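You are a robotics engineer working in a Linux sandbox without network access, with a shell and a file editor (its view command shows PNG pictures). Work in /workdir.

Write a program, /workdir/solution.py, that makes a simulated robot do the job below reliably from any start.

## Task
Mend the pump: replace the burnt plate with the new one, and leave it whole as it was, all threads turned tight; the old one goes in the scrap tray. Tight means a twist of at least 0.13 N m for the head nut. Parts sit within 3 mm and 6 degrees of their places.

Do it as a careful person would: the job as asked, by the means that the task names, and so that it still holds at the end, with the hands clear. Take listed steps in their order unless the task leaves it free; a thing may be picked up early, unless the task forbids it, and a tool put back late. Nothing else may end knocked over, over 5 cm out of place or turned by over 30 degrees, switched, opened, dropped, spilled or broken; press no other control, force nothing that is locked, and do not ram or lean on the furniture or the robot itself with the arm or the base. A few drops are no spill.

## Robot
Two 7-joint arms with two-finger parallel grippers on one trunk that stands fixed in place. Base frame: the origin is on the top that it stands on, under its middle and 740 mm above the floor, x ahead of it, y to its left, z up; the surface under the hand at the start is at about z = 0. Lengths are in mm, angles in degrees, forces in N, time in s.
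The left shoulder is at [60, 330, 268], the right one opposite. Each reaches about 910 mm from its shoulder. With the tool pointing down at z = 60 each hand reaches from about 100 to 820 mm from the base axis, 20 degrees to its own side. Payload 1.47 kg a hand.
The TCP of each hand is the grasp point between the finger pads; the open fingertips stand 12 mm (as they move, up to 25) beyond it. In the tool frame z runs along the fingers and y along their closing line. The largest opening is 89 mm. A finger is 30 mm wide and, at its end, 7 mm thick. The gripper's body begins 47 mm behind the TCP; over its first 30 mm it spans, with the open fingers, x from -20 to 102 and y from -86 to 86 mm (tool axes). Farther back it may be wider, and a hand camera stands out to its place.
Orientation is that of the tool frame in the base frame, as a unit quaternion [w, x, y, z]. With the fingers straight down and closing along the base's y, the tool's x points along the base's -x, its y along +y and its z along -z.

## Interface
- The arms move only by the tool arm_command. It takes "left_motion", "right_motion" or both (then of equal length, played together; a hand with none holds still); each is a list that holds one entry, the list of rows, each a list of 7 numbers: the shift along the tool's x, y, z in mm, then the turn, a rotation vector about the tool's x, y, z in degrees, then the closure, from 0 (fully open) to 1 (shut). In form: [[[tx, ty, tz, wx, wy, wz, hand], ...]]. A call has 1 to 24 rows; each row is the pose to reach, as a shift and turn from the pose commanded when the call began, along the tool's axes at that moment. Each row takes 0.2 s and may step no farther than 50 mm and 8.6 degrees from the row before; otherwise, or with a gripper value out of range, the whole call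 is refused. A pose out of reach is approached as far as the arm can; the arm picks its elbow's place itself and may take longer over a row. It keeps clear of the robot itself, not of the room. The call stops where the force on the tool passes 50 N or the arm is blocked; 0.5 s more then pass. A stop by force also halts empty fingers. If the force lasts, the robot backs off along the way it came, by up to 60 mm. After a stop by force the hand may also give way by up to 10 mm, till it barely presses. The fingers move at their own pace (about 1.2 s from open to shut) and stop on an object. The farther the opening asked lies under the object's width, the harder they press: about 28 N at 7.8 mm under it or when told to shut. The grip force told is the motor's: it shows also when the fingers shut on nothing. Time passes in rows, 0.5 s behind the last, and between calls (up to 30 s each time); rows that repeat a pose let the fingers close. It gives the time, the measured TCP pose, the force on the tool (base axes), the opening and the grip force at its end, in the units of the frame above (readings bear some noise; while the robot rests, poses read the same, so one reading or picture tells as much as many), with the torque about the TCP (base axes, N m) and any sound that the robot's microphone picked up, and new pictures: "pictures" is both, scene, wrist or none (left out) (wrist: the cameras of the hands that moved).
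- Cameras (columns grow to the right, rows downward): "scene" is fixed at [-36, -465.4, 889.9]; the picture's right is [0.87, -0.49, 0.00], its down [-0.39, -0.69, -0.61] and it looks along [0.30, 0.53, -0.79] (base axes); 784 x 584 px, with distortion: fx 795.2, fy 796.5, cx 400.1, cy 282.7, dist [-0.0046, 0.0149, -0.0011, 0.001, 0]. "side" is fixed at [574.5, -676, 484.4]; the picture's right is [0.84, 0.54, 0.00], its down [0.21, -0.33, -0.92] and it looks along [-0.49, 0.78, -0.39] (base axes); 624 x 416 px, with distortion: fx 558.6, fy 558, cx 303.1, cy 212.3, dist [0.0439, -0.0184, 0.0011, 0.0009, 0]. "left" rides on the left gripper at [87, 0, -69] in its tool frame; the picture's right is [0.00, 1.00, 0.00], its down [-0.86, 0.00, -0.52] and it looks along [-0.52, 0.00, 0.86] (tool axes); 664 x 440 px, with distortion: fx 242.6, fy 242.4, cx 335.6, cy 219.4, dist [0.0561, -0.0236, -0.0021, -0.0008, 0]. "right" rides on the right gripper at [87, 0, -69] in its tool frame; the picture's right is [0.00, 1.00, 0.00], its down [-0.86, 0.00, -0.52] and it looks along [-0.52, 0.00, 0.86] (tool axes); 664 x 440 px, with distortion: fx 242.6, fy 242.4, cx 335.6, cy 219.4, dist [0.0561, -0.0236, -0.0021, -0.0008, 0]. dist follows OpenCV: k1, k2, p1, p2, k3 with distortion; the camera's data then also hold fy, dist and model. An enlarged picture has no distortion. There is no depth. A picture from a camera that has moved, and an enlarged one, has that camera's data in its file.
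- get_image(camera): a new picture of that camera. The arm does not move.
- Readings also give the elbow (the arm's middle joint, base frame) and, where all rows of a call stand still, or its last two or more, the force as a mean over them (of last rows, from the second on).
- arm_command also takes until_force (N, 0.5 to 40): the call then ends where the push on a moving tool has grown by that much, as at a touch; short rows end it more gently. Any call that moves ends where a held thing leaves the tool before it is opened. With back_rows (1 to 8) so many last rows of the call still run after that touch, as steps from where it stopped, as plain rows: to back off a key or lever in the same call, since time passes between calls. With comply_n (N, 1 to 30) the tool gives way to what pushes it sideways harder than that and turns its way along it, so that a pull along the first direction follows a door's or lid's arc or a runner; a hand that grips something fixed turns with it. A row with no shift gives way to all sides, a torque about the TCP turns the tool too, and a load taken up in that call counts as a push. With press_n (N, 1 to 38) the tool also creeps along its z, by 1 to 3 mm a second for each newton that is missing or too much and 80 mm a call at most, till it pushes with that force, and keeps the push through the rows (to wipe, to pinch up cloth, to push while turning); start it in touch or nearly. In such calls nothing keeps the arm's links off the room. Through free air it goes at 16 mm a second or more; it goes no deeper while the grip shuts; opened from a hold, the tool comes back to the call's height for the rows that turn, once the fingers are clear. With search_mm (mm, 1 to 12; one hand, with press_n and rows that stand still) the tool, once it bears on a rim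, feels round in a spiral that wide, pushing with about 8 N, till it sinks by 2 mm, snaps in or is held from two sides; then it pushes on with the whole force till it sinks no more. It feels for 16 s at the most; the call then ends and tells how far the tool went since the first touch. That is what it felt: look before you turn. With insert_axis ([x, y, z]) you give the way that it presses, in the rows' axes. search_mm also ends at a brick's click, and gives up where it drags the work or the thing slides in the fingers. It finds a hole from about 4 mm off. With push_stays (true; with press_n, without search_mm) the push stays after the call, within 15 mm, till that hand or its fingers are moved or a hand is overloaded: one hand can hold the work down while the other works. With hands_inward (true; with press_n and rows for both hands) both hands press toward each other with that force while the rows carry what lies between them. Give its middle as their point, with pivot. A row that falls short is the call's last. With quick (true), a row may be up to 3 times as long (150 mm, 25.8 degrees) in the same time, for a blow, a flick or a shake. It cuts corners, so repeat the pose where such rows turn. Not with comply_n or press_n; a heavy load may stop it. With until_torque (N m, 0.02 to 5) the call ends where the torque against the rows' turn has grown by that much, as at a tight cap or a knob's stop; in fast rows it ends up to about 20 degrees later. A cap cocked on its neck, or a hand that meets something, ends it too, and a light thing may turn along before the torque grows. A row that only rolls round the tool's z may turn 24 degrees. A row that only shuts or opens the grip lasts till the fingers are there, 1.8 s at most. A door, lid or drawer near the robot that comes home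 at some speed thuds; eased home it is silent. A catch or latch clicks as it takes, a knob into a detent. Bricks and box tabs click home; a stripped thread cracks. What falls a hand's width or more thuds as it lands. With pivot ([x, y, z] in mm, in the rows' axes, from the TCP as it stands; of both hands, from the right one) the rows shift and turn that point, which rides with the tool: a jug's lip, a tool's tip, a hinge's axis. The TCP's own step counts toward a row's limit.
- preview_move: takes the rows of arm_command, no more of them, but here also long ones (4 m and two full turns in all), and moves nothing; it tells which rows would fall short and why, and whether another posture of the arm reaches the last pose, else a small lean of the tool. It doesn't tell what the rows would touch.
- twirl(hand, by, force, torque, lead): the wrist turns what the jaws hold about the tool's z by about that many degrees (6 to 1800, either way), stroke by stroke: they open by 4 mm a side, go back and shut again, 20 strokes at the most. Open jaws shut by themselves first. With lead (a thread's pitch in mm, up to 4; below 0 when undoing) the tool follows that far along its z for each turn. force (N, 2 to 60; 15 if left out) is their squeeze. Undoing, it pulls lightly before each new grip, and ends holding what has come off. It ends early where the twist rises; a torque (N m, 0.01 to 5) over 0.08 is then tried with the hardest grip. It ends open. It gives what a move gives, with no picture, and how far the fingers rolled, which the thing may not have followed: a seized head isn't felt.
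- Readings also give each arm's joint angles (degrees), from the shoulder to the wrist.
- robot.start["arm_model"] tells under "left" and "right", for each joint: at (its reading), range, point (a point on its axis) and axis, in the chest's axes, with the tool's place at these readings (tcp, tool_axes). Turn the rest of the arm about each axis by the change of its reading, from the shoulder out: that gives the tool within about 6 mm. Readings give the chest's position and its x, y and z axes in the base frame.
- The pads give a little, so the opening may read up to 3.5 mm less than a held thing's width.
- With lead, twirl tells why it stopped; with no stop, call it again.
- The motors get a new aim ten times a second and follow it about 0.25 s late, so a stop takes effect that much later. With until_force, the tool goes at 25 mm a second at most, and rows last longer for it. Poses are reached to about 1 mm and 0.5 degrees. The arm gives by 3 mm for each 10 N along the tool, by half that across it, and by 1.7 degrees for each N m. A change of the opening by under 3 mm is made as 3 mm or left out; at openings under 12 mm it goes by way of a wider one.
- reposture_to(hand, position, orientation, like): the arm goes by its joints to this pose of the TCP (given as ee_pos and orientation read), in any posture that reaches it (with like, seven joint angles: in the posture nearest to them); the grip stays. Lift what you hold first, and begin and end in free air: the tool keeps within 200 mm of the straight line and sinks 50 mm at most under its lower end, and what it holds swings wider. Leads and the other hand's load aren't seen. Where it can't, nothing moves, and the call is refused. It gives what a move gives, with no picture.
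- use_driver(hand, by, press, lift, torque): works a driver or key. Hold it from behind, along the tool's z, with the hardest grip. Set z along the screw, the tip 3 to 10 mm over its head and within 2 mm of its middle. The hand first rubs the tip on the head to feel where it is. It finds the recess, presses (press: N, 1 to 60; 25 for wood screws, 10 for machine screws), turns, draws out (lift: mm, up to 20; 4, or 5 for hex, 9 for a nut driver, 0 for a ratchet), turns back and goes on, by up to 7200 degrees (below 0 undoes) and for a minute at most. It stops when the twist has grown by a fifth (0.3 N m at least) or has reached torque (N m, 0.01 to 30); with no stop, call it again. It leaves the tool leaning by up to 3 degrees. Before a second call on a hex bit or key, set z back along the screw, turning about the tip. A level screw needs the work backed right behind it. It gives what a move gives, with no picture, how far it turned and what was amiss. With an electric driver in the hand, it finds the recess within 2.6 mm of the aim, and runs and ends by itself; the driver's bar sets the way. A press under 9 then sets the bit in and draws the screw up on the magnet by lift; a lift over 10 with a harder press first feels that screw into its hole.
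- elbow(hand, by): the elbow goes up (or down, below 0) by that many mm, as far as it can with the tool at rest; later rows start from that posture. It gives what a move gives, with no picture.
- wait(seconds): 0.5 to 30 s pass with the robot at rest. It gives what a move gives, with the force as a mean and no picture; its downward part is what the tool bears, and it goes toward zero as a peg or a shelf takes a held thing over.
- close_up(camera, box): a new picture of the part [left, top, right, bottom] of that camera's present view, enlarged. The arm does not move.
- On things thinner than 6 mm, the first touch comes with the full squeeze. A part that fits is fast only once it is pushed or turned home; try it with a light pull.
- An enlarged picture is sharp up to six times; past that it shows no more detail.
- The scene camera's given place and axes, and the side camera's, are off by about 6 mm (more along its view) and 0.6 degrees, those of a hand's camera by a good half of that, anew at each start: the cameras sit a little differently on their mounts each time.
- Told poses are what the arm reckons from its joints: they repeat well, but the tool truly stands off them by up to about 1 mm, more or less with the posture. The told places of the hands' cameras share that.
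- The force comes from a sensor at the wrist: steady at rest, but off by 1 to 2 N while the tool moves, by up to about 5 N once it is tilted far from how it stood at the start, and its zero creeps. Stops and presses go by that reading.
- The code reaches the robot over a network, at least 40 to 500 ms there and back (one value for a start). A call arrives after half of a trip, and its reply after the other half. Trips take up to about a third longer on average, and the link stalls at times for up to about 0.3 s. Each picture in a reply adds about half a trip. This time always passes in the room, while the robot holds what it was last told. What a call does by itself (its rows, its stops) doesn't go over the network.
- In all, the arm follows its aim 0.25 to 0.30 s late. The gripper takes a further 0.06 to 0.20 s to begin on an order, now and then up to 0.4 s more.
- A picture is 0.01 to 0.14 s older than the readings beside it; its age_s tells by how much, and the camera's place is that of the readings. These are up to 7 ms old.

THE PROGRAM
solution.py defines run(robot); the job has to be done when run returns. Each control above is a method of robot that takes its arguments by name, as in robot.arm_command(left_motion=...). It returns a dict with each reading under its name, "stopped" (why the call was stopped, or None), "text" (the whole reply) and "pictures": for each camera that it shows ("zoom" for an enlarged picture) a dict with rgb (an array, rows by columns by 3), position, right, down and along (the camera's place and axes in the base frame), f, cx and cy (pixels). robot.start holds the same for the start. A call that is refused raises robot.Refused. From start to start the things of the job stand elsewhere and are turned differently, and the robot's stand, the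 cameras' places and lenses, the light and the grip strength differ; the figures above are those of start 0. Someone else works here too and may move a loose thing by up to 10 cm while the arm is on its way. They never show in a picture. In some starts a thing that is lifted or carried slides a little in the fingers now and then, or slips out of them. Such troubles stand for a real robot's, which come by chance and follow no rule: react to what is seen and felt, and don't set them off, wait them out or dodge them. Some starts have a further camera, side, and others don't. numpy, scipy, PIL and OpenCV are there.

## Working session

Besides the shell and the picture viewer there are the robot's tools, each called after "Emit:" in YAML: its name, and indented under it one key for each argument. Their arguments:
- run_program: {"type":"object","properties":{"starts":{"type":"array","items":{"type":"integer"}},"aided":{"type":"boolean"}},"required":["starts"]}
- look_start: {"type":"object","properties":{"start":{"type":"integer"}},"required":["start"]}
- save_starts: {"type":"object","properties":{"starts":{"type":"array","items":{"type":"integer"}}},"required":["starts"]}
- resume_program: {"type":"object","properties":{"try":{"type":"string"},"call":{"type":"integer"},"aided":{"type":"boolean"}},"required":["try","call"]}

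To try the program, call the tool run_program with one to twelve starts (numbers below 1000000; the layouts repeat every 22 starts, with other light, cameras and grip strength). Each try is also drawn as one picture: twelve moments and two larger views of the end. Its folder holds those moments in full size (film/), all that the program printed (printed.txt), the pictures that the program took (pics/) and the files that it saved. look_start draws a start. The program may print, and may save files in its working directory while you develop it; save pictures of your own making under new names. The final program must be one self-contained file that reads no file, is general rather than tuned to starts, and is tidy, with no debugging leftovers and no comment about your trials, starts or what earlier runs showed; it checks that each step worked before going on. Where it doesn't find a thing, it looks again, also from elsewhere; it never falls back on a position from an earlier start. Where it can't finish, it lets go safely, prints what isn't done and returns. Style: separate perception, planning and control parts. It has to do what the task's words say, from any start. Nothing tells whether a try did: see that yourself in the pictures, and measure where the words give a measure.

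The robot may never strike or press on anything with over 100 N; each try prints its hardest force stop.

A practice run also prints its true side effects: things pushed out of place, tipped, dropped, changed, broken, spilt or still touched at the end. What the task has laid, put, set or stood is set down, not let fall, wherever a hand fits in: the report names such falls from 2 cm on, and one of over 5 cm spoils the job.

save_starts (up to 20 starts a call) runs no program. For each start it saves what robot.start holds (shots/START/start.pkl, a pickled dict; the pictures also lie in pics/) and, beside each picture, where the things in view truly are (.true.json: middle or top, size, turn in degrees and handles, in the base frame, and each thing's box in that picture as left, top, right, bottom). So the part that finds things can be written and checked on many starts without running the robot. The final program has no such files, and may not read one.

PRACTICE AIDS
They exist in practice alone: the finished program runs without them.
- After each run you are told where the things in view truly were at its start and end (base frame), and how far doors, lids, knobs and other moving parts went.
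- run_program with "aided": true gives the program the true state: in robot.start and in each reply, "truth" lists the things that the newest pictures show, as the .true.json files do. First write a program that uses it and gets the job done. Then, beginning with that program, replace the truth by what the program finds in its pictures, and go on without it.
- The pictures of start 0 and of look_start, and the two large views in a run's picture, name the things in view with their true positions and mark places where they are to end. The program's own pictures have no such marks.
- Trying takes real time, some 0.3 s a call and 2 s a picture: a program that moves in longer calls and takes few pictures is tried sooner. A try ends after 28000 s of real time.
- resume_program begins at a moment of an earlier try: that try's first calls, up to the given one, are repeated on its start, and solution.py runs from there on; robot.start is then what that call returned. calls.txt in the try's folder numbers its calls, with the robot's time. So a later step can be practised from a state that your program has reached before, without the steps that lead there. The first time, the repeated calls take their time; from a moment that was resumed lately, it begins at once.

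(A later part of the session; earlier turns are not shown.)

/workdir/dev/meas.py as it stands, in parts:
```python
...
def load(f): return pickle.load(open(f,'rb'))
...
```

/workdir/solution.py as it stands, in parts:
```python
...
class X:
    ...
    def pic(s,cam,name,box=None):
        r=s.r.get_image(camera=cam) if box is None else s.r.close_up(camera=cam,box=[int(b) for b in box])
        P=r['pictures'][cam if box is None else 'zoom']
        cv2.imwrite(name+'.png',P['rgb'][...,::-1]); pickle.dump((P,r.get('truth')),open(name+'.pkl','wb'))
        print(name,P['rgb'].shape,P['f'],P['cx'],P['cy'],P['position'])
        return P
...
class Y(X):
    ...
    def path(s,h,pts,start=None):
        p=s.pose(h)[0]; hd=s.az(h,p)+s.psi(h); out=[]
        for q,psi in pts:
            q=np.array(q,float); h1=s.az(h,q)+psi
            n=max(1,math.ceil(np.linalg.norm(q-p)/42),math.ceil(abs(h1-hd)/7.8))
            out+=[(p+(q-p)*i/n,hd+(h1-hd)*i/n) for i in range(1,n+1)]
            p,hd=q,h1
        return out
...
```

View /workdir/view/a.png

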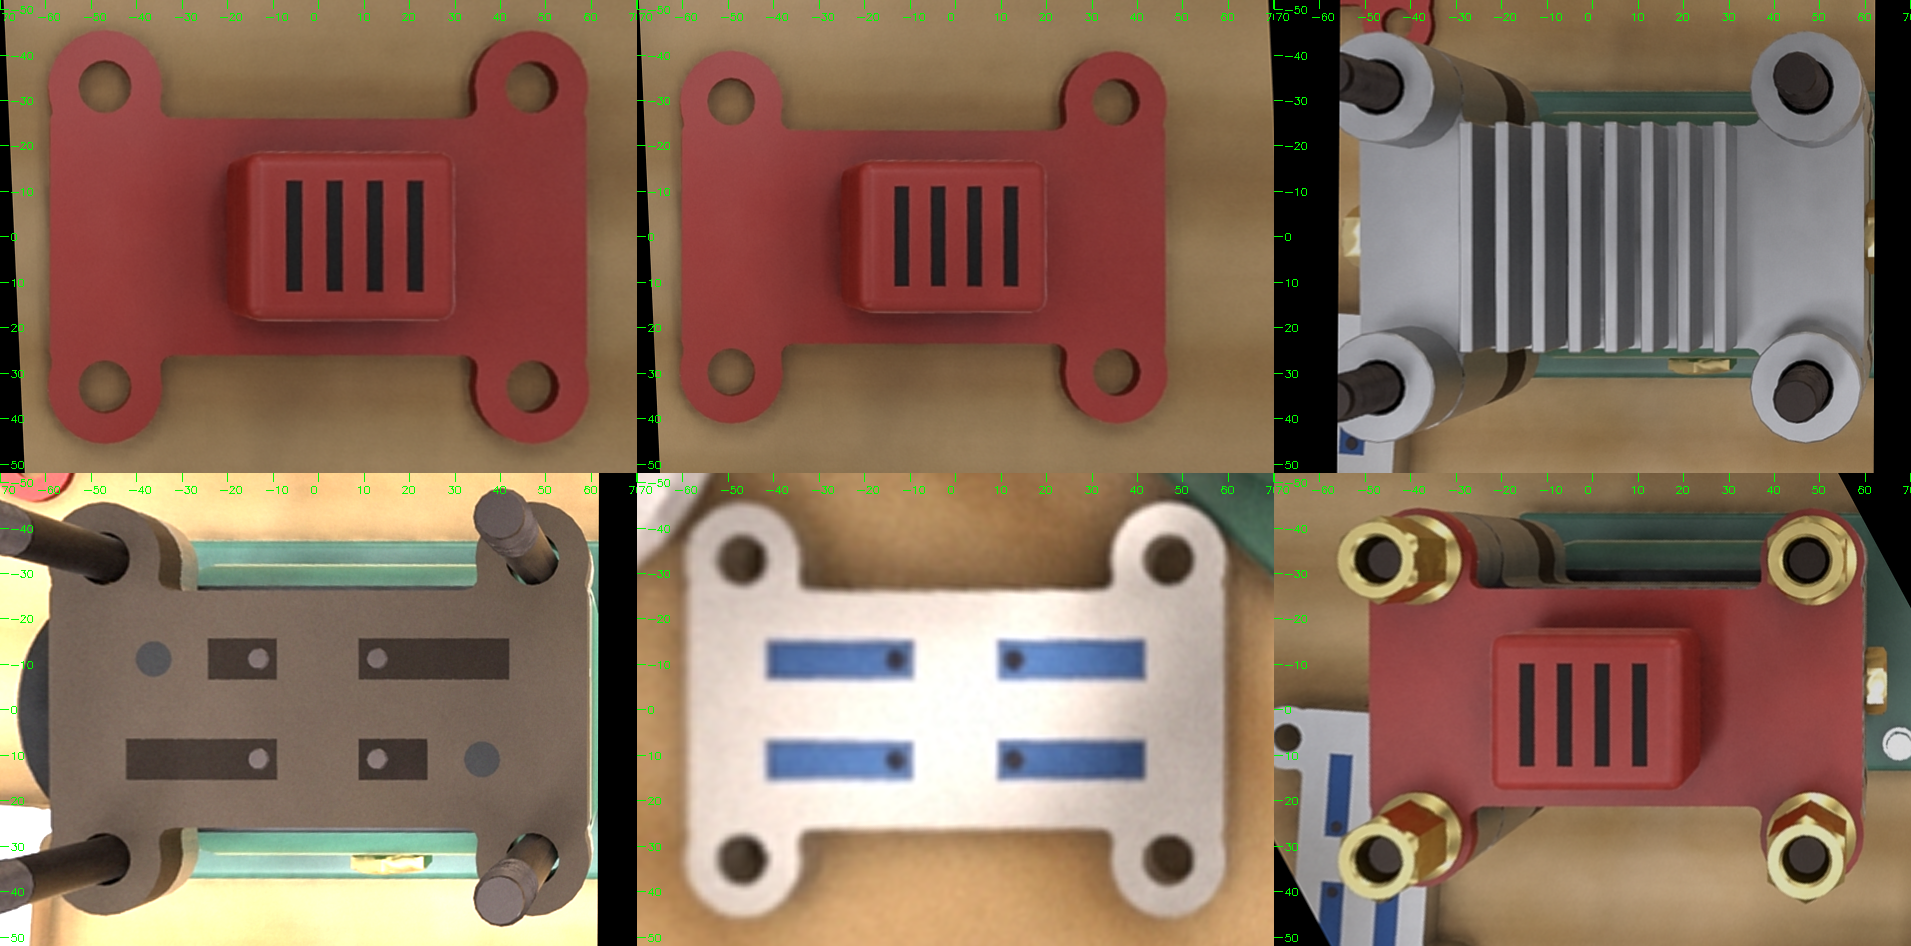

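```bash
cd /workdir && cat > src/1_models.py <<'E'
"""Mends the pump: takes it apart, swaps the burnt valve plate for the new one and builds it up again.

Lengths are in mm, angles in degrees, forces in N. A pose is a 4 x 4 matrix in the base frame. A part's own
frame lies in the middle of its underside, with x along its length and z up.
"""
import math
from dataclasses import dataclass, field
from itertools import product

import cv2
import numpy as np
from scipy.spatial.transform import Rotation


# ======================================================================================================
# Geometry
# ======================================================================================================

def frame(position=(0.0, 0.0, 0.0), yaw=0.0, pitch=0.0):
    """The pose at a position that is turned by yaw about z and then by pitch about its own y."""
    cy, sy = math.cos(math.radians(yaw)), math.sin(math.radians(yaw))
    cp, sp = math.cos(math.radians(pitch)), math.sin(math.radians(pitch))
    return np.array([[cy * cp, -sy, cy * sp, position[0]],
                     [sy * cp, cy, sy * sp, position[1]],
                     [-sp, 0.0, cp, position[2]],
                     [0.0, 0.0, 0.0, 1.0]])


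def step_pose(step):
    """The pose for six numbers: a shift and a rotation vector."""
    pose = np.eye(4)
    pose[:3, :3] = Rotation.from_rotvec(step[3:], degrees=True).as_matrix()
    pose[:3, 3] = step[:3]
    return pose


def step_between(start, goal):
    """The shift and rotation vector, in the axes of start, that lead to goal."""
    change = np.linalg.solve(start, goal)
    return np.r_[change[:3, 3], Rotation.from_matrix(change[:3, :3]).as_rotvec(degrees=True)]


def transform(pose, points):
    return np.asarray(points, float) @ pose[:3, :3].T + pose[:3, 3]


def raised(pose, height):
    return frame((0.0, 0.0, height)) @ pose


def yaw_of(pose):
    return math.degrees(math.atan2(pose[1, 0], pose[0, 0]))


def tilt_of(pose):
    return math.degrees(math.acos(np.clip(pose[2, 2], -1.0, 1.0)))


def distance(pose, other):
    """How far two poses lie apart, seen from above."""
    return float(np.linalg.norm(pose[:2, 3] - other[:2, 3]))


def wrap(angle, period=360.0):
    return (angle + period / 2) % period - period / 2


def lattice(x, y, z, spacing):
    """Points that fill a box, given by its three ranges."""
    axes = [np.linspace(a, b, math.ceil(abs(b - a) / spacing) + 1) for a, b in (x, y, z)]
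    return np.stack(np.meshgrid(*axes), -1).reshape(-1, 3)


# ======================================================================================================
# What the things and the robot look like
# ======================================================================================================

STUDS = np.array([(47.0, 33.0), (-47.0, -33.0), (47.0, -33.0), (-47.0, 33.0)])    # in crosswise order
STUD_TOP = 136.5
THREAD_PITCH = 1.5
PLATE_SEAT, HEAD_SEAT, SHROUD_SEAT, NUT_SEAT = 80.0, 90.0, 122.0, 125.0
TRAY_FLOOR = 4.0

# An edge point is a row (x, y, z, normal x, normal y, side); the side says from where it can be seen.
ANY_SIDE, FAR_SIDE, NEAR_SIDE = 0, -1, 1


def arc(centre, radius, z, side=ANY_SIDE, span=(0.0, 360.0)):
    count = round(math.radians(span[1] - span[0]) * radius)
    angles = np.radians(np.linspace(*span, count, endpoint=False))
    normals = np.c_[np.cos(angles), np.sin(angles)]
    return np.c_[centre + radius * normals, np.full(count, z), normals, np.full(count, side)]


def line(start, end, z, side=ANY_SIDE):
    """A straight edge whose normal points to its right."""
    along = np.subtract(end, start, dtype=float)
    length = np.linalg.norm(along)
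    points = start + np.outer(np.linspace(0.08, 0.92, math.ceil(length / 2)), along)
    return np.c_[points, np.tile([z, along[1] / length, -along[0] / length, side], (len(points), 1))]


def rectangle(x, y, z):
    corners = [(x[0], y[0]), (x[1], y[0]), (x[1], y[1]), (x[0], y[1])]
    return np.vstack([line(a, b, z) for a, b in zip(corners, corners[1:] + corners[:1])])


def fourfold(rows):
    """Edge points or plain points together with their mirror images about x and y."""
    signs = [np.array([sx, sy, 1, sx, sy, 1])[:rows.shape[1]] for sx, sy in product((1, -1), (1, -1))]
    return np.vstack([rows * sign for sign in signs])


def flange_sides(z, side):
    return fourfold(np.vstack([line((59, 0), (59, 28), z, side), line((32, 26), (0, 26), z, side)]))


def flange_edges(thickness):
    """The edges of a flat part with four bored lugs."""
    edges = [fourfold(arc(STUDS[0], 5.75, thickness))]
    for z, side in ((thickness, FAR_SIDE), (0.0, NEAR_SIDE)):
        edges += [flange_sides(z, side), fourfold(arc(STUDS[0], 12.5, z, side, (-5.0, 190.0)))]
    return np.vstack(edges)


def slot_edges(z):
    return np.vstack([rectangle((x - 1.6, x + 1.6), (-11, 11), z) for x in (-12, -4, 4, 12)])


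def nut_edges(centre, z):
    return np.vstack([arc(centre, 5.3, z), arc(centre, 8.3, z)])


def area(x, y, z):
    return fourfold(lattice(x, y, (z, z), 3.0))


def flange_blocks(height):
    return [((0, 59), (0, 26), height), ((35, 59), (21, 45), height)]


@dataclass(eq=False)
class Shape:
    """A kind of thing: how to know it in a picture, the room that it takes and how it is gripped."""
    edges: np.ndarray
    patches: dict                 # colour name -> level points that have this colour
    blocks: list                  # (x range, y range, height) in one quarter; the others mirror it
    period: float = 180.0         # the turn after which it looks the same
    width: float = 0.0            # between the faces that are gripped
    tip_height: float = 0.0       # of the fingertips over its underside
    play: float = 0.0             # how far the grip may lie off its middle

    @property
    def height(self):
        return max(block[2] for block in self.blocks)

    @property
    def radius(self):
        return max(math.hypot(x[1], y[1]) for x, y, _ in self.blocks)

    @property
    def underside(self):
        return np.vstack([fourfold(lattice(x, y, (0, 0), 7.0)) for x, y, _ in self.blocks])


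NUT = Shape(
    edges=np.vstack([nut_edges((0, 0), 15.0), arc((0, 0), 10.5, 0.0, NEAR_SIDE)]),
    patches={'brass': arc((0, 0), 6.8, 15.0)[:, :3]},
    blocks=[((0, 10), (0, 10), 15.0)], period=60.0, width=17.0, tip_height=4.4)
SHROUD = Shape(
    edges=np.vstack([flange_edges(3.0), slot_edges(22.0)]),
    patches={'red': area((38, 56), (0, 22), 3.0)},
    blocks=flange_blocks(3.0) + [((0, 20), (0, 17), 22.0)], width=34.0, tip_height=6.0, play=4.0)
HEAD = Shape(
    edges=np.vstack([fourfold(arc(STUDS[0], radius, 32.0)) for radius in (5.75, 12.0)]
                    + [rectangle((x - 1.5, x + 1.5), (-25, 25), 32.0) for x in range(-28, 29, 8)]),
    patches={'grey': fourfold(arc(STUDS[0], 9.0, 32.0)[:, :3])},
    blocks=flange_blocks(32.0) + [((59, 65), (0, 9), 18.0)], width=52.0, tip_height=6.4, play=8.0)
NEW_PLATE = Shape(
    edges=np.vstack([flange_edges(10.0), fourfold(rectangle((9, 42), (6.5, 15.5), 10.0))]),
    patches={'blue': area((18, 39), (9, 13), 10.0), 'grey': area((0, 54), (0, 3), 10.0)},
    blocks=flange_blocks(10.0), width=52.0, tip_height=1.8, play=12.0)
BURNT_PLATE = Shape(
    edges=np.vstack([flange_edges(10.0), fourfold(rectangle((9, 24), (6.5, 15.5), 10.0))]),
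    patches={'dark': area((0, 54), (0, 22), 10.0)},
    blocks=flange_blocks(10.0), width=52.0, tip_height=1.8, play=12.0)
TRAY = Shape(
    edges=rectangle((-85, 85), (-67.5, 67.5), 22.0),
    patches={'orange': np.vstack([area((66, 80), (0, 62), 22.0), area((0, 66), (50, 62), 22.0)])},
    blocks=[((0, 85), (64, 68), 22.0), ((81, 85), (0, 68), 22.0)])
PUMP = Shape(
    edges=np.vstack([nut_edges(stud, 140.0) for stud in STUDS]
                    + [slot_edges(144.0), flange_sides(125.0, FAR_SIDE)]),
    patches={'red': area((38, 56), (0, 18), 125.0)},
    blocks=[((0, 86), (0, 51), 12.0), ((0, 76), (0, 32), 66.0), ((42, 52), (28, 38), STUD_TOP)]
    + flange_blocks(PLATE_SEAT))

BASES = {'left': np.array([60.0, 330.0]), 'right': np.array([60.0, -330.0])}
SHOULDER_HEIGHT = 268.0
WRIST_LENGTH, WRIST_OFFSET = 247.0, 76.0      # from the TCP back to the wrist, and from there aside
FULL_OPENING = 89.0
FINGER_HALF_WIDTH = 15.0
POINTING_DOWN = np.diag([1.0, -1.0, -1.0, 1.0])


def fingertip_reach(opening):
    """How far the fingertips stand beyond the TCP."""
    return float(np.interp(opening, (5, 20, 40, 55, 70, 89), (24.9, 25.4, 24.3, 22.1, 18.9, 12.4)))


def gripper_points(opening):
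    """Points that fill the hand, in the tool frame."""
    half, tip = opening / 2, fingertip_reach(opening)
    boxes = [((-15, 15), (half, half + 8), (tip, tip - 20)),
             ((-15, 15), (half, half + 14), (tip - 25, tip - 40)),
             ((-15, 15), (half + 10, half + 24), (-22, -38)),
             ((-18, 18), (half + 20, half + 42), (-47, -77)),
             ((-22, 32), (0, 50), (-45, -45)),
             ((-57, -30), (0, 18), (-79, -118)),
             ((75, 112), (0, 15), (-60, -100))]
    side = np.vstack([lattice(*box, 8.0) for box in boxes])
    wrist = [arc((0, 0), radius, z)[::8, :3] for radius, z in ((42, -110), (42, -160), (55, -215))]
    return np.vstack([side, side * [1, -1, 1]] + wrist)
E
cat > src/2_perception.py <<'E'


# ======================================================================================================
# Perception
# ======================================================================================================

def colour_mask(rgb, colour):
    hue, saturation, value = cv2.split(cv2.cvtColor(np.float32(rgb) / 255, cv2.COLOR_RGB2HSV))
    hue = wrap(hue)
    if colour == 'red':
        return (hue > -25) & (hue < 12) & (saturation > 0.35)
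    if colour == 'orange':
        return (hue > 5) & (hue < 27) & (saturation > 0.5)
    if colour == 'brass':
        return (hue > 36) & (hue < 70) & (saturation > 0.2)
    if colour == 'blue':
        return (hue > -165) & (hue < -110) & (saturation > 0.2)
    if colour == 'grey':
        return (saturation < 0.3) & (value > 0.3)
    return value < 0.42


class View:
    """A picture from a hand's camera, with the camera's pose and the state of that hand."""

    def __init__(self, picture, tool, opening, mounting):
        self.rgb = np.float32(picture['rgb'])
        self.tool, self.opening = tool, opening
        self.mounting = mounting      # the camera's offset from its told pose; shared by all its views
        self.focal = np.array([picture['f'], picture.get('fy', picture['f'])])
        self.centre = np.array([picture['cx'], picture['cy']])
        self.size = np.array(self.rgb.shape[1::-1])
        self.distortion = np.array(picture.get('dist', np.zeros(5)))
        self.told = frame(picture['position'])
        axes = np.column_stack([picture['right'], picture['down'], picture['along']])
        self.told[:3, :3] = Rotation.from_matrix(axes).as_matrix()

    def camera(self, change=0.0):
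        return self.told @ step_pose(self.mounting + change)

    def project(self, points, change=0.0):
        """The pixels of points; those outside the lens's field get pixels far outside the picture."""
        local = transform(np.linalg.inv(self.camera(change)), points)
        depth = np.maximum(local[..., 2], 1e-3)
        x, y = local[..., 0] / depth, local[..., 1] / depth
        field_limit = 1.15 * np.sum((np.maximum(self.centre, self.size - self.centre) / self.focal) ** 2)
        r2 = np.minimum(x * x + y * y, field_limit)
        k1, k2, p1, p2, k3 = self.distortion
        gain = 1 + r2 * (k1 + r2 * (k2 + r2 * k3))
        bent = np.stack([x * gain + 2 * p1 * x * y + p2 * (r2 + 2 * x * x),
                         y * gain + p1 * (r2 + 2 * y * y) + 2 * p2 * x * y], -1)
        return np.clip(bent * self.focal + self.centre, -1e4, 1e4)

    def shows(self, points):
        """Which points lie inside the picture and are not hidden by a finger."""
        pixels = self.project(points)
        inside = np.all((pixels > 2) & (pixels < self.size - 3), -1)
        to_tool = np.linalg.inv(self.tool)
        eye = transform(to_tool, self.camera()[:3, 3])
        ray = transform(to_tool, points) - eye
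        edge = FINGER_HALF_WIDTH + 2
        past_jaw = (self.opening / 2 - 0.5 - eye[1] * np.sign(ray[..., 1])) / (np.abs(ray[..., 1]) + 1e-6)
        share = np.maximum(past_jaw, (eye[0] - edge) / np.maximum(-ray[..., 0], 1e-6))
        entry = eye + share[..., None] * ray
        hidden = (share < 1) & (entry[..., 0] > -edge) & (entry[..., 2] < fingertip_reach(self.opening) + 2)
        return inside & ~hidden

    def pixel_size(self, point):
        """About how many mm a pixel spans at a point."""
        return max(transform(np.linalg.inv(self.camera()), point)[2], 50.0) / self.focal[0]

    def sample(self, image, points):
        pixels = np.float32(self.project(points))
        return cv2.remap(image, pixels[..., 0], pixels[..., 1], cv2.INTER_LINEAR,
                         borderMode=cv2.BORDER_REPLICATE)

    def smoothed(self, point, blur):
        """The picture, blurred by so many mm at a point."""
        return cv2.GaussianBlur(self.rgb, (0, 0), max(0.5, blur / self.pixel_size(point)))


def contrast_scale(rgb):
    """Brightness on a scale where like steps mean like contrast, in dark parts as in light ones."""
    return np.log(rgb + 20.0)


def edge_directions(rgb):
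    """Per pixel the direction of the edge there as a doubled angle; its length nears 1 at a clear edge."""
    gx, gy = (cv2.Sobel(contrast_scale(rgb), -1, *order, scale=1 / 8) for order in ((1, 0), (0, 1)))
    xx, yy, xy = (gx * gx).sum(2), (gy * gy).sum(2), (gx * gy).sum(2)
    return np.dstack([xx - yy, 2 * xy]) / (xx + yy + 0.07 ** 2)[..., None]


def search(views, shape, around, reach, yaws, cell, avoid=()):
    """Slides a shape's edges and colours over the views, in the plane of the pose `around`.

    It tries shifts up to reach (x, y) and the given turns, except near the poses in avoid, and returns
    the best pose with its score from 0 to 1.
    """
    border = math.ceil((np.linalg.norm(shape.edges[:, :2], axis=1).max() + 2) / cell)
    steps = np.ceil(np.divide(reach, cell)).astype(int)
    xs, ys = (np.arange(-n - border, n + border + 1) * cell for n in steps)
    plane = np.dstack([*np.meshgrid(xs, ys), np.zeros((len(ys), len(xs)))])
    images = [view.smoothed(around[:3, 3], 0.4 * cell) for view in views]

    def top_view(z, feature):
        points = transform(around, plane + [0, 0, z])
        seen = [view.shows(points)[..., None] for view in views]
        maps = [feature(view.sample(image, points)) for view, image in zip(views, images)]
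        return np.float32(sum(m * s for m, s in zip(maps, seen)) / np.maximum(sum(seen), 1))

    def correlate(image, points, weights):
        kernel = np.zeros((2 * border + 1, 2 * border + 1, weights.shape[1]), np.float32)
        column, row = (np.rint(points[:, :2] / cell).astype(int) + border).T
        np.add.at(kernel, (row, column), weights)
        return cv2.matchTemplate(image, kernel, cv2.TM_CCORR)

    edges = shape.edges[shape.edges[:, 5] != NEAR_SIDE]
    layers = {z: top_view(z, edge_directions) for z in np.unique(edges[:, 2])}
    colours = {name: top_view(points[0, 2], lambda rgb, name=name: colour_mask(rgb, name)[..., None])
               for name, points in shape.patches.items()}
    shifts = plane[border:-border, border:-border]
    allowed = np.ones(shifts.shape[:2], bool)
    for pose in avoid:
        allowed &= np.linalg.norm(transform(around, shifts)[..., :2] - pose[:2, 3], axis=2) > shape.radius / 2

    best_pose, best_score = around, 0.0
    for yaw in yaws:
        turn = frame(yaw=yaw)
        score = np.zeros(allowed.shape, np.float32)
        for z, image in layers.items():
            rows = edges[edges[:, 2] == z]
            angle = 2 * (np.arctan2(rows[:, 4], rows[:, 3]) + math.radians(yaw))
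            score += correlate(image, transform(turn, rows[:, :3]), np.c_[np.cos(angle), np.sin(angle)])
        score *= allowed / len(edges)
        for name, image in colours.items():
            points = shape.patches[name]
            share = correlate(image, transform(turn, points), np.ones((len(points), 1))) / len(points)
            score *= np.clip(share / 0.7, 0.02, 1.0)
        peak = np.unravel_index(score.argmax(), score.shape)
        if score[peak] > best_score:
            best_pose, best_score = around @ frame(shifts[peak], yaw), float(score[peak])
    return best_pose, best_score


def measure_edges(view, shape, pose, window):
    """Looks for a shape's edges up to `window` mm to either side of where a pose puts them.

    Returns the edge points in view, the pixels found for them, the vectors that turn a pixel error into
    mm across the edge, and whether each edge is a clear one.
    """
    points = transform(pose, shape.edges[:, :3])
    normals = shape.edges[:, 3:5] @ pose[:3, :2].T
    sight = view.camera()[:3, 3] - points
    facing = np.sum(normals * sight, 1) / np.linalg.norm(sight, axis=1)
    side = shape.edges[:, 5]
    keep = view.shows(points) & ((side == ANY_SIDE) | (side * facing > np.where(side == FAR_SIDE, 0.0, 0.1)))
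    if not keep.any():
        return np.zeros((0, 3)), np.zeros((0, 2)), np.zeros((0, 2)), np.zeros(0, bool)
    points, normals = points[keep], normals[keep]
    tangents = np.cross(pose[:3, 2], normals)
    offsets = np.linspace(-1.0, 1.0, 41) * window
    probes = points[:, None] + offsets[:, None] * normals[:, None]
    image = contrast_scale(view.smoothed(points.mean(0), 0.15))
    profiles = sum(view.sample(image, probes + along * tangents[:, None]) for along in (-0.4, 0.0, 0.4)) / 3
    slope = np.linalg.norm(np.gradient(profiles, offsets, axis=1), axis=2)
    peak = (slope * np.exp(-0.7 * (offsets / window) ** 2)).argmax(1)
    rows = np.arange(len(points))
    blur = max(0.3, view.pixel_size(points.mean(0)))
    clear = (slope[rows, peak] * blur > 0.025) & (np.abs(offsets[peak]) < 0.9 * window)
    pixels = view.project(points)
    across = (view.project(points + 0.1 * tangents) - pixels)[:, ::-1] * [1, -1]
    across /= np.sum(across * (view.project(points + normals) - pixels), 1)[:, None]
    return shape.edges[keep, :3], view.project(probes[rows, peak]), across, clear


def refine(views, shape, start, slack, mounting_slack=None):
    """Fits a shape's pose to its edges in the views; returns the pose and the share of edges that agree.

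    slack says how far each of the pose's six freedoms is expected to differ from start. With
    mounting_slack the camera's mounting is fitted along with it, and corrected.
    """
    spread = np.r_[slack, mounting_slack] if mounting_slack is not None else np.array(slack, float)
    state = np.zeros(len(spread))
    mounting = views[0].mounting
    told_mounting = mounting.copy()

    def errors(change):
        pose = start @ step_pose(state[:6] + change[:6])
        shift = change[6:] if mounting_slack is not None else 0.0
        return np.concatenate([np.sum((view.project(transform(pose, points), shift) - pixels) * across, 1)
                               for view, (points, pixels, across, _) in zip(views, found)])

    agree = np.zeros(1, bool)
    for window in (2.0, 1.5, 1.0, 0.7, 1.5):
        found = [measure_edges(view, shape, start @ step_pose(state[:6]), window) for view in views]
        clear = np.concatenate([item[3] for item in found])
        if clear.sum() < 20:
            return start, 0.0
        for _ in range(3):
            error = errors(np.zeros(len(state)))
            jacobian = np.column_stack([(errors(0.01 * unit) - error) / 0.01 for unit in np.eye(len(state))])
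            weight = clear / (1 + (error / (0.15 * window)) ** 2) * 1500 * len(views) / len(error)
            normal = jacobian.T @ (weight[:, None] * jacobian) + np.diag(spread ** -2.0)
            state -= np.linalg.solve(normal, jacobian.T @ (weight * error) + state / spread ** 2)
            if mounting_slack is not None:
                mounting[:] = told_mounting + state[6:]
        agree = clear & (np.abs(error) < 0.4)
    return start @ step_pose(state[:6]), float(agree.mean())
E
cat > dev/build.sh <<'E'
cd /workdir; cat src/[0-9]*.py > dev/sol.py; cp dev/sol.py solution.py; [ -n "$1" ] && cat "$@" >> solution.py; python3 -c "import solution"
E
cat src/[0-9]*.py > dev/sol.py; cat > dev/tp.py <<'E'
import sys,pickle,time,glob,json; sys.path.insert(0,'/workdir/dev')
from sol import *
np.set_printoptions(precision=2, suppress=True, linewidth=200)
MOUNT=np.eye(4); _a=math.atan2(.5165,.8563)
MOUNT[:3,:3]=np.array([[0,1,0],[-math.cos(_a),0,-math.sin(_a)],[-math.sin(_a),0,math.cos(_a)]]).T; MOUNT[:3,3]=[87,0,-69]
def lv(f,m,opening=89):
    P,T=pickle.load(open(f,'rb')); v=View(P,np.eye(4),opening,m); v.tool=v.told@np.linalg.inv(MOUNT); v.truth=T; return v
def truth(s):
    T={}
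    for f in glob.glob(f'/workdir/shots/{s}/pics/*.true.json'):
        for t in json.load(open(f))['things']: T[t['name']]=t
    return T
def pz(p): return np.r_[p[:3,3],yaw_of(p),tilt_of(p)]
def draw(v,shape,pose,name=None):
    im=v.rgb.astype(np.uint8).copy(); pts,px,ac,cl=measure_edges(v,shape,pose,1.5); u=v.project(transform(pose,pts)); e=((u-px)*ac).sum(1)
    for a,ok in zip(u,cl&(abs(e)<.4)): cv2.circle(im,tuple(np.rint(a).astype(int)),1,(0,255,0) if ok else (255,0,255),-1)
    if name: cv2.imwrite(name,im[...,::-1])
    return im
E
cat > dev/t1.py <<'E'
from tp import *
for s in (0,1,2,3,5,6,7,10,11,14,18,21):
    D=f'/workdir/runs/007_start{s}/'; m=np.zeros(6); T=truth(s)
    ov=[lv(D+f'ov_r{i}.pkl',m) for i in range(3)]+[lv(D+'ov_l0.pkl',np.zeros(6))]
    t0=time.time(); out=[]
    for shape,n in((PUMP,'red air shroud'),(NEW_PLATE,'new plate'),(TRAY,'scrap')):
        p,sc=search(ov,shape,frame((250,-150,0)),(260,700),np.arange(-90,90,6),3.0)
        p2,sc2=search(ov,shape,frame((250,-150,0)),(260,700),np.arange(-90,90,12),3.0,avoid=[p])
        t=T[n]; c=t.get('centre',t.get('top')); out.append('%s %.2f/%.2f'%(np.r_[p[:2,3]-c[:2],wrap(yaw_of(p)-t['yaw'],180)].round(),sc,sc2))
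        if shape is PUMP: pump=p; pc=c
    t1=time.time()
    cz=[lv(D+f'calz{i}.pkl',m) for i in range(3)]
    ps=[search([v],PUMP,pump,(16,16),np.arange(-6,7,2),1.0) for v in cz]
    ps=[refine([v],PUMP,p,(5,5,5,.5,.5,3)) for v,(p,_) in zip(cz,ps)]
    print(s,out,'%.1fs'%(t1-t0)); print('    ',[(np.r_[pz(p)[:3]-[pc[0],pc[1],0],wrap(yaw_of(p),180)].round(1).tolist(),round(q,2)) for p,q in ps])
E
cd dev && python3 t1.py
```

```text
0 ['[-1.  1.  0.] 0.46/0.08', '[ 3. -4.  3.] 0.43/0.04', '[4. 2. 2.] 0.86/0.26'] 3.0s
     [([0.4, -4.8, 3.3, -89.9], 0.3), ([3.5, 1.4, 5.0, 89.9], 0.6), ([-2.6, 1.4, 4.0, 90.0], 0.45)]
1 ['[5. 2. 0.] 0.42/0.09', '[5. 5. 0.] 0.63/0.06', '[11. -3.  2.] 0.80/0.28'] 2.8s
     [([-0.2, -0.1, -1.1, 89.6], 0.35), ([1.4, -2.0, -1.8, 90.0], 0.44), ([0.3, -1.6, -0.7, -90.0], 0.37)]
2 ['[0. 0. 0.] 0.65/0.12', '[-2.  2.  1.] 0.53/0.04', '[2. 2. 3.] 0.72/0.18'] 2.9s
     [([0.6, 1.2, -0.3, 89.9], 0.88), ([-1.8, 0.4, -0.2, -90.0], 0.84), ([-0.3, -1.1, -0.3, 89.9], 0.86)]
3 ['[3. 1. 0.] 0.60/0.13', '[1. 3. 1.] 0.83/0.08', '[4. 0. 1.] 0.82/0.27'] 3.0s
     [([1.5, -1.2, 1.3, 89.9], 0.86), ([1.3, 1.8, 1.2, 89.9], 0.83), ([-2.0, 1.8, 1.5, 89.9], 0.82)]
5 ['[ 3. -2.  0.] 0.59/0.11', '[5. 0. 1.] 0.56/0.06', '[ 6. -2.  0.] 0.84/0.27'] 2.9s
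     [([-0.6, -3.1, 1.4, -89.8], 0.88), ([2.8, -0.9, 1.6, -89.9], 0.87), ([0.7, 2.5, 1.5, -89.9], 0.87)]
6 ['[5. 1. 0.] 0.32/0.08', '[ 8.  1. -1.] 0.21/0.04', '[ 8. -2. -1.] 0.79/0.22'] 2.8s
     [([0.6, -2.0, -2.8, 89.8], 0.83), ([3.5, 2.1, -2.9, 89.8], 0.79), ([-1.2, 4.6, -2.8, 89.8], 0.85)]
7 ['[-7. -1.  0.] 0.55/0.12', '[-5. -3. -2.] 0.79/0.07', '[ 8. -1. -1.] 0.76/0.23'] 2.8s
     [([0.1, 6.0, 2.1, 89.6], 0.85), ([-6.1, -0.4, 2.1, 89.6], 0.87), ([0.8, -6.0, 2.0, 89.6], 0.85)]
10 ['[3. 1. 0.] 0.48/0.12', '[ 2.  1. -4.] 0.40/0.06', '[ 7. -7. -1.] 0.81/0.29'] 2.9s
     [([-1.5, -0.7, -0.1, 89.5], 0.89), ([2.1, -1.0, 0.2, 89.4], 0.87), ([1.3, 2.5, 0.6, 89.4], 0.84)]
11 ['[3. 0. 0.] 0.67/0.13', '[ 1.  0. -2.] 0.82/0.08', '[ 4. -2. -1.] 0.88/0.28'] 2.9s
     [([-0.1, -1.8, -0.6, -90.0], 0.9), ([1.3, -0.2, -0.7, -90.0], 0.88), ([-0.3, 1.3, -0.8, -90.0], 0.83)]
14 ['[2. 5. 0.] 0.54/0.11', '[2. 3. 1.] 0.83/0.06', '[4. 2. 2.] 0.87/0.26'] 2.8s
     [([0.9, 0.0, -0.1, 89.8], 0.81), ([-0.5, 0.7, -0.1, 89.8], 0.81), ([-1.0, -1.3, 0.3, 89.7], 0.83)]
18 ['[-1. -2.  0.] 0.41/0.08', '[-1. -3.  2.] 0.36/0.04', '[ 4. -5.  2.] 0.87/0.25'] 2.9s
     [([0.2, -4.1, 4.7, 89.9], 0.88), ([3.1, 1.0, 4.3, 89.8], 0.86), ([-1.8, 3.8, 4.6, 89.9], 0.85)]
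21 ['[2. 1. 0.] 0.58/0.11', '[3. 0. 0.] 0.21/0.04', '[ 5.  1. -2.] 0.84/0.28'] 3.1s
     [([2.7, -1.3, 3.6, -89.8], 0.83), ([1.4, 2.5, 3.6, -89.8], 0.84), ([-2.3, 0.8, 3.9, -89.8], 0.83)]
```

```bash
cd /workdir/dev && cat > t2.py <<'E'
from tp import *
ims=[]
for s in (0,1,2):
    D=f'/workdir/runs/007_start{s}/'; m=np.zeros(6); c=truth(s)['red air shroud']['centre']; pump=frame((c[0],c[1],0),90)
    for i in (0,1):
        v=lv(D+f'calz{i}.pkl',m); p,sc=search([v],PUMP,pump,(16,16),np.arange(-6,7,2),1.0); p2,q=refine([v],PUMP,p,(5,5,5,.5,.5,3)); print(s,i,pz(p),sc,pz(p2),q,v.pixel_size(p[:3,3]+[0,0,140]))
        ims.append(cv2.resize(draw(v,PUMP,p2),(664,440)))
cv2.imwrite('/workdir/view/a.png',np.vstack([np.hstack(ims[0::2]),np.hstack(ims[1::2])])[...,::-1])
E
python3 t2.py
```

```text
0 0 [200. -72.   0.  90.   0.] 0.558022141456604 [200.47 -71.28   4.    90.02   0.86] 0.5169172932330827 0.31563123720649566
0 1 [203. -70.   0.  90.   0.] 0.5806208252906799 [203.8  -67.85   5.75  89.92   0.1 ] 0.6666666666666666 0.32818355945382394
1 0 [ 200. -470.    0.   90.    0.] 0.495876282453537 [ 200.09 -469.66   -1.26   89.64    0.12] 0.3684210526315789 0.32306227710605606
1 1 [ 200. -470.    0.   90.    0.] 0.48820745944976807 [ 201.46 -471.8    -1.69   89.95    1.11] 0.4116541353383459 0.3300717620293666
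2 0 [ 250. -419.    0.   90.    0.] 0.8883185982704163 [ 250.54 -418.74   -0.32   89.93    0.15] 0.8928571428571429 0.3337442369947538
2 1 [ 249. -420.    0.   90.    0.] 0.7924936413764954 [ 248.17 -419.57   -0.19   90.01    0.13] 0.8458646616541353 0.29638902873018547
```

View /workdir/view/a.png

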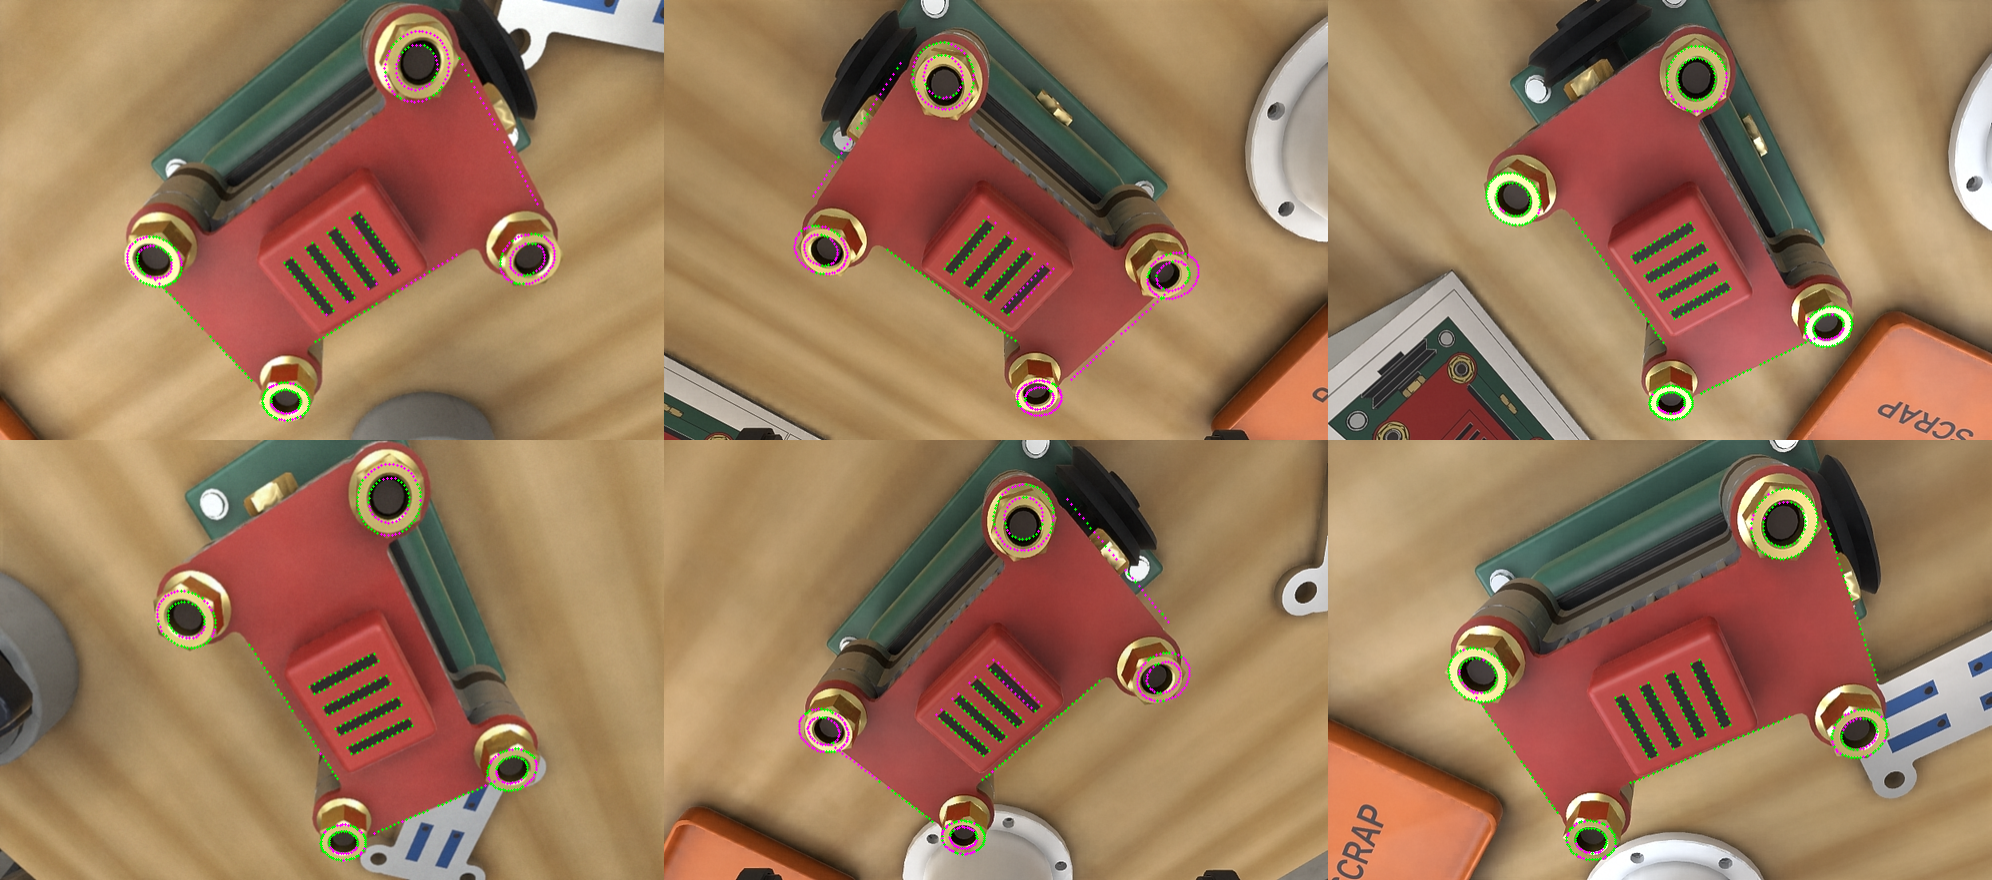

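```bash
cd /workdir/dev && cat > t3.py <<'E'
from tp import *
for s in range(0,40):
    N=set();S={}
    for f in glob.glob(f'/workdir/shots/{s}/pics/*.true.json'):
        for t in json.load(open(f))['things']:
            if t['name']=='head nut': N.add(tuple(t['centre']))
            S[t['name']]=t['size']
    N=np.array(list(N)); print(s,np.ptp(N,axis=0) if len(N) else None,[S.get(n) for n in('red air shroud','finned cylinder head','new plate','head nut','scrap')]) if s<4 or (len(N)==4 and tuple(np.ptp(N,axis=0))!=(66,94,0)) else None
for s in (0,1,2,3):
    D=f'/workdir/runs/007_start{s}/'
    for n in('cal0','calz0','calz1'):
        P,T=pickle.load(open(D+n+'.pkl','rb')); print(s,n,P['rgb'].shape,{k:(np.round(v,4).tolist() if k!='model' else v) for k,v in P.items() if k in('f','fy','cx','cy','dist','age_s','model')})
    m=np.zeros(6); c=truth(s)['red air shroud']['centre']; pump=frame((c[0],c[1],0),90)
    for i in range(3):
        v=lv(D+f'cal{i}.pkl',m); p,sc=search([v],PUMP,pump,(16,16),np.arange(-6,7,2),1.0); p2,q=refine([v],PUMP,p,(5,5,5,.5,.5,3)); print('   full',i,round(sc,2),pz(p2),round(q,2))
E
python3 t3.py
```

```text
0 [66. 94.  0.] [[119.0, 91.0, 22.0], [130.0, 91.0, 32.0], [119.0, 91.0, 10.0], [21.0, 21.0, 15.0], [164.0, 129.0]]
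1 [66. 94.  0.] [[119.0, 91.0, 22.0], [130.0, 91.0, 32.0], [119.0, 91.0, 10.0], [21.0, 21.0, 15.0], [164.0, 129.0]]
2 [66. 94.  0.] [[119.0, 91.0, 22.0], [130.0, 91.0, 32.0], [119.0, 91.0, 10.0], [21.0, 21.0, 15.0], [164.0, 129.0]]
3 [66. 94.  0.] [[119.0, 91.0, 22.0], [130.0, 91.0, 32.0], [119.0, 91.0, 10.0], [21.0, 21.0, 15.0], [164.0, 129.0]]
0 cal0 (440, 664, 3) {'f': 242.6, 'cx': 335.6, 'cy': 219.4, 'fy': 242.4, 'dist': [0.0561, -0.0236, -0.0021, -0.0008, 0.0], 'model': 'radial', 'age_s': 0.032}
0 calz0 (441, 664, 3) {'f': 564.8, 'cx': 333.0, 'cy': 336.4, 'age_s': 0.032}
0 calz1 (441, 664, 3) {'f': 542.9, 'cx': 358.2, 'cy': 334.0, 'age_s': 0.034}
   full 0 0.58 [201.28 -72.52   3.97  89.93   0.36] 0.55
   full 1 0.6 [204.18 -65.79   5.56  89.89   0.57] 0.69
   full 2 0.58 [196.38 -65.74   5.34  89.97   0.26] 0.7
1 cal0 (440, 664, 3) {'f': 242.6, 'cx': 335.6, 'cy': 219.4, 'fy': 242.4, 'dist': [0.0561, -0.0236, -0.0021, -0.0008, 0.0], 'model': 'radial', 'age_s': 0.093}
1 calz0 (441, 664, 3) {'f': 548.2, 'cx': 332.9, 'cy': 335.1, 'age_s': 0.076}
1 calz1 (441, 664, 3) {'f': 537.7, 'cx': 328.5, 'cy': 337.1, 'age_s': 0.082}
   full 0 0.52 [ 200.09 -472.19    0.02   90.05    0.55] 0.31
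   full 1 0.52 [ 201.43 -472.27   -1.9    90.12    1.2 ] 0.46
   full 2 0.52 [ 201.11 -469.     -0.43   89.8     0.34] 0.4
2 cal0 (440, 664, 3) {'f': 242.6, 'cx': 335.6, 'cy': 219.4, 'fy': 242.4, 'dist': [0.0561, -0.0236, -0.0021, -0.0008, 0.0], 'model': 'radial', 'age_s': 0.025}
2 calz0 (441, 664, 3) {'f': 537.7, 'cx': 351.4, 'cy': 335.0, 'age_s': 0.032}
2 calz1 (441, 664, 3) {'f': 602.1, 'cx': 345.2, 'cy': 342.2, 'age_s': 0.04}
   full 0 0.87 [ 250.56 -419.26   -0.76   89.9     0.16] 0.89
   full 1 0.77 [ 248.95 -419.79   -0.42   89.97    0.13] 0.81
   full 2 0.74 [ 249.65 -420.43   -0.65   89.89    0.25] 0.81
3 cal0 (440, 664, 3) {'f': 242.6, 'cx': 335.6, 'cy': 219.4, 'fy': 242.4, 'dist': [0.0561, -0.0236, -0.0021, -0.0008, 0.0], 'model': 'radial', 'age_s': 0.031}
3 calz0 (441, 664, 3) {'f': 553.5, 'cx': 310.7, 'cy': 334.1, 'age_s': 0.035}
3 calz1 (441, 664, 3) {'f': 580.0, 'cx': 326.1, 'cy': 338.6, 'age_s': 0.036}
   full 0 0.85 [ 251.97 -221.1     0.8    89.89    0.31] 0.76
   full 1 0.81 [ 251.62 -218.04    0.46   89.85    0.19] 0.73
   full 2 0.75 [ 247.26 -217.79    1.22   89.9     0.48] 0.73
```

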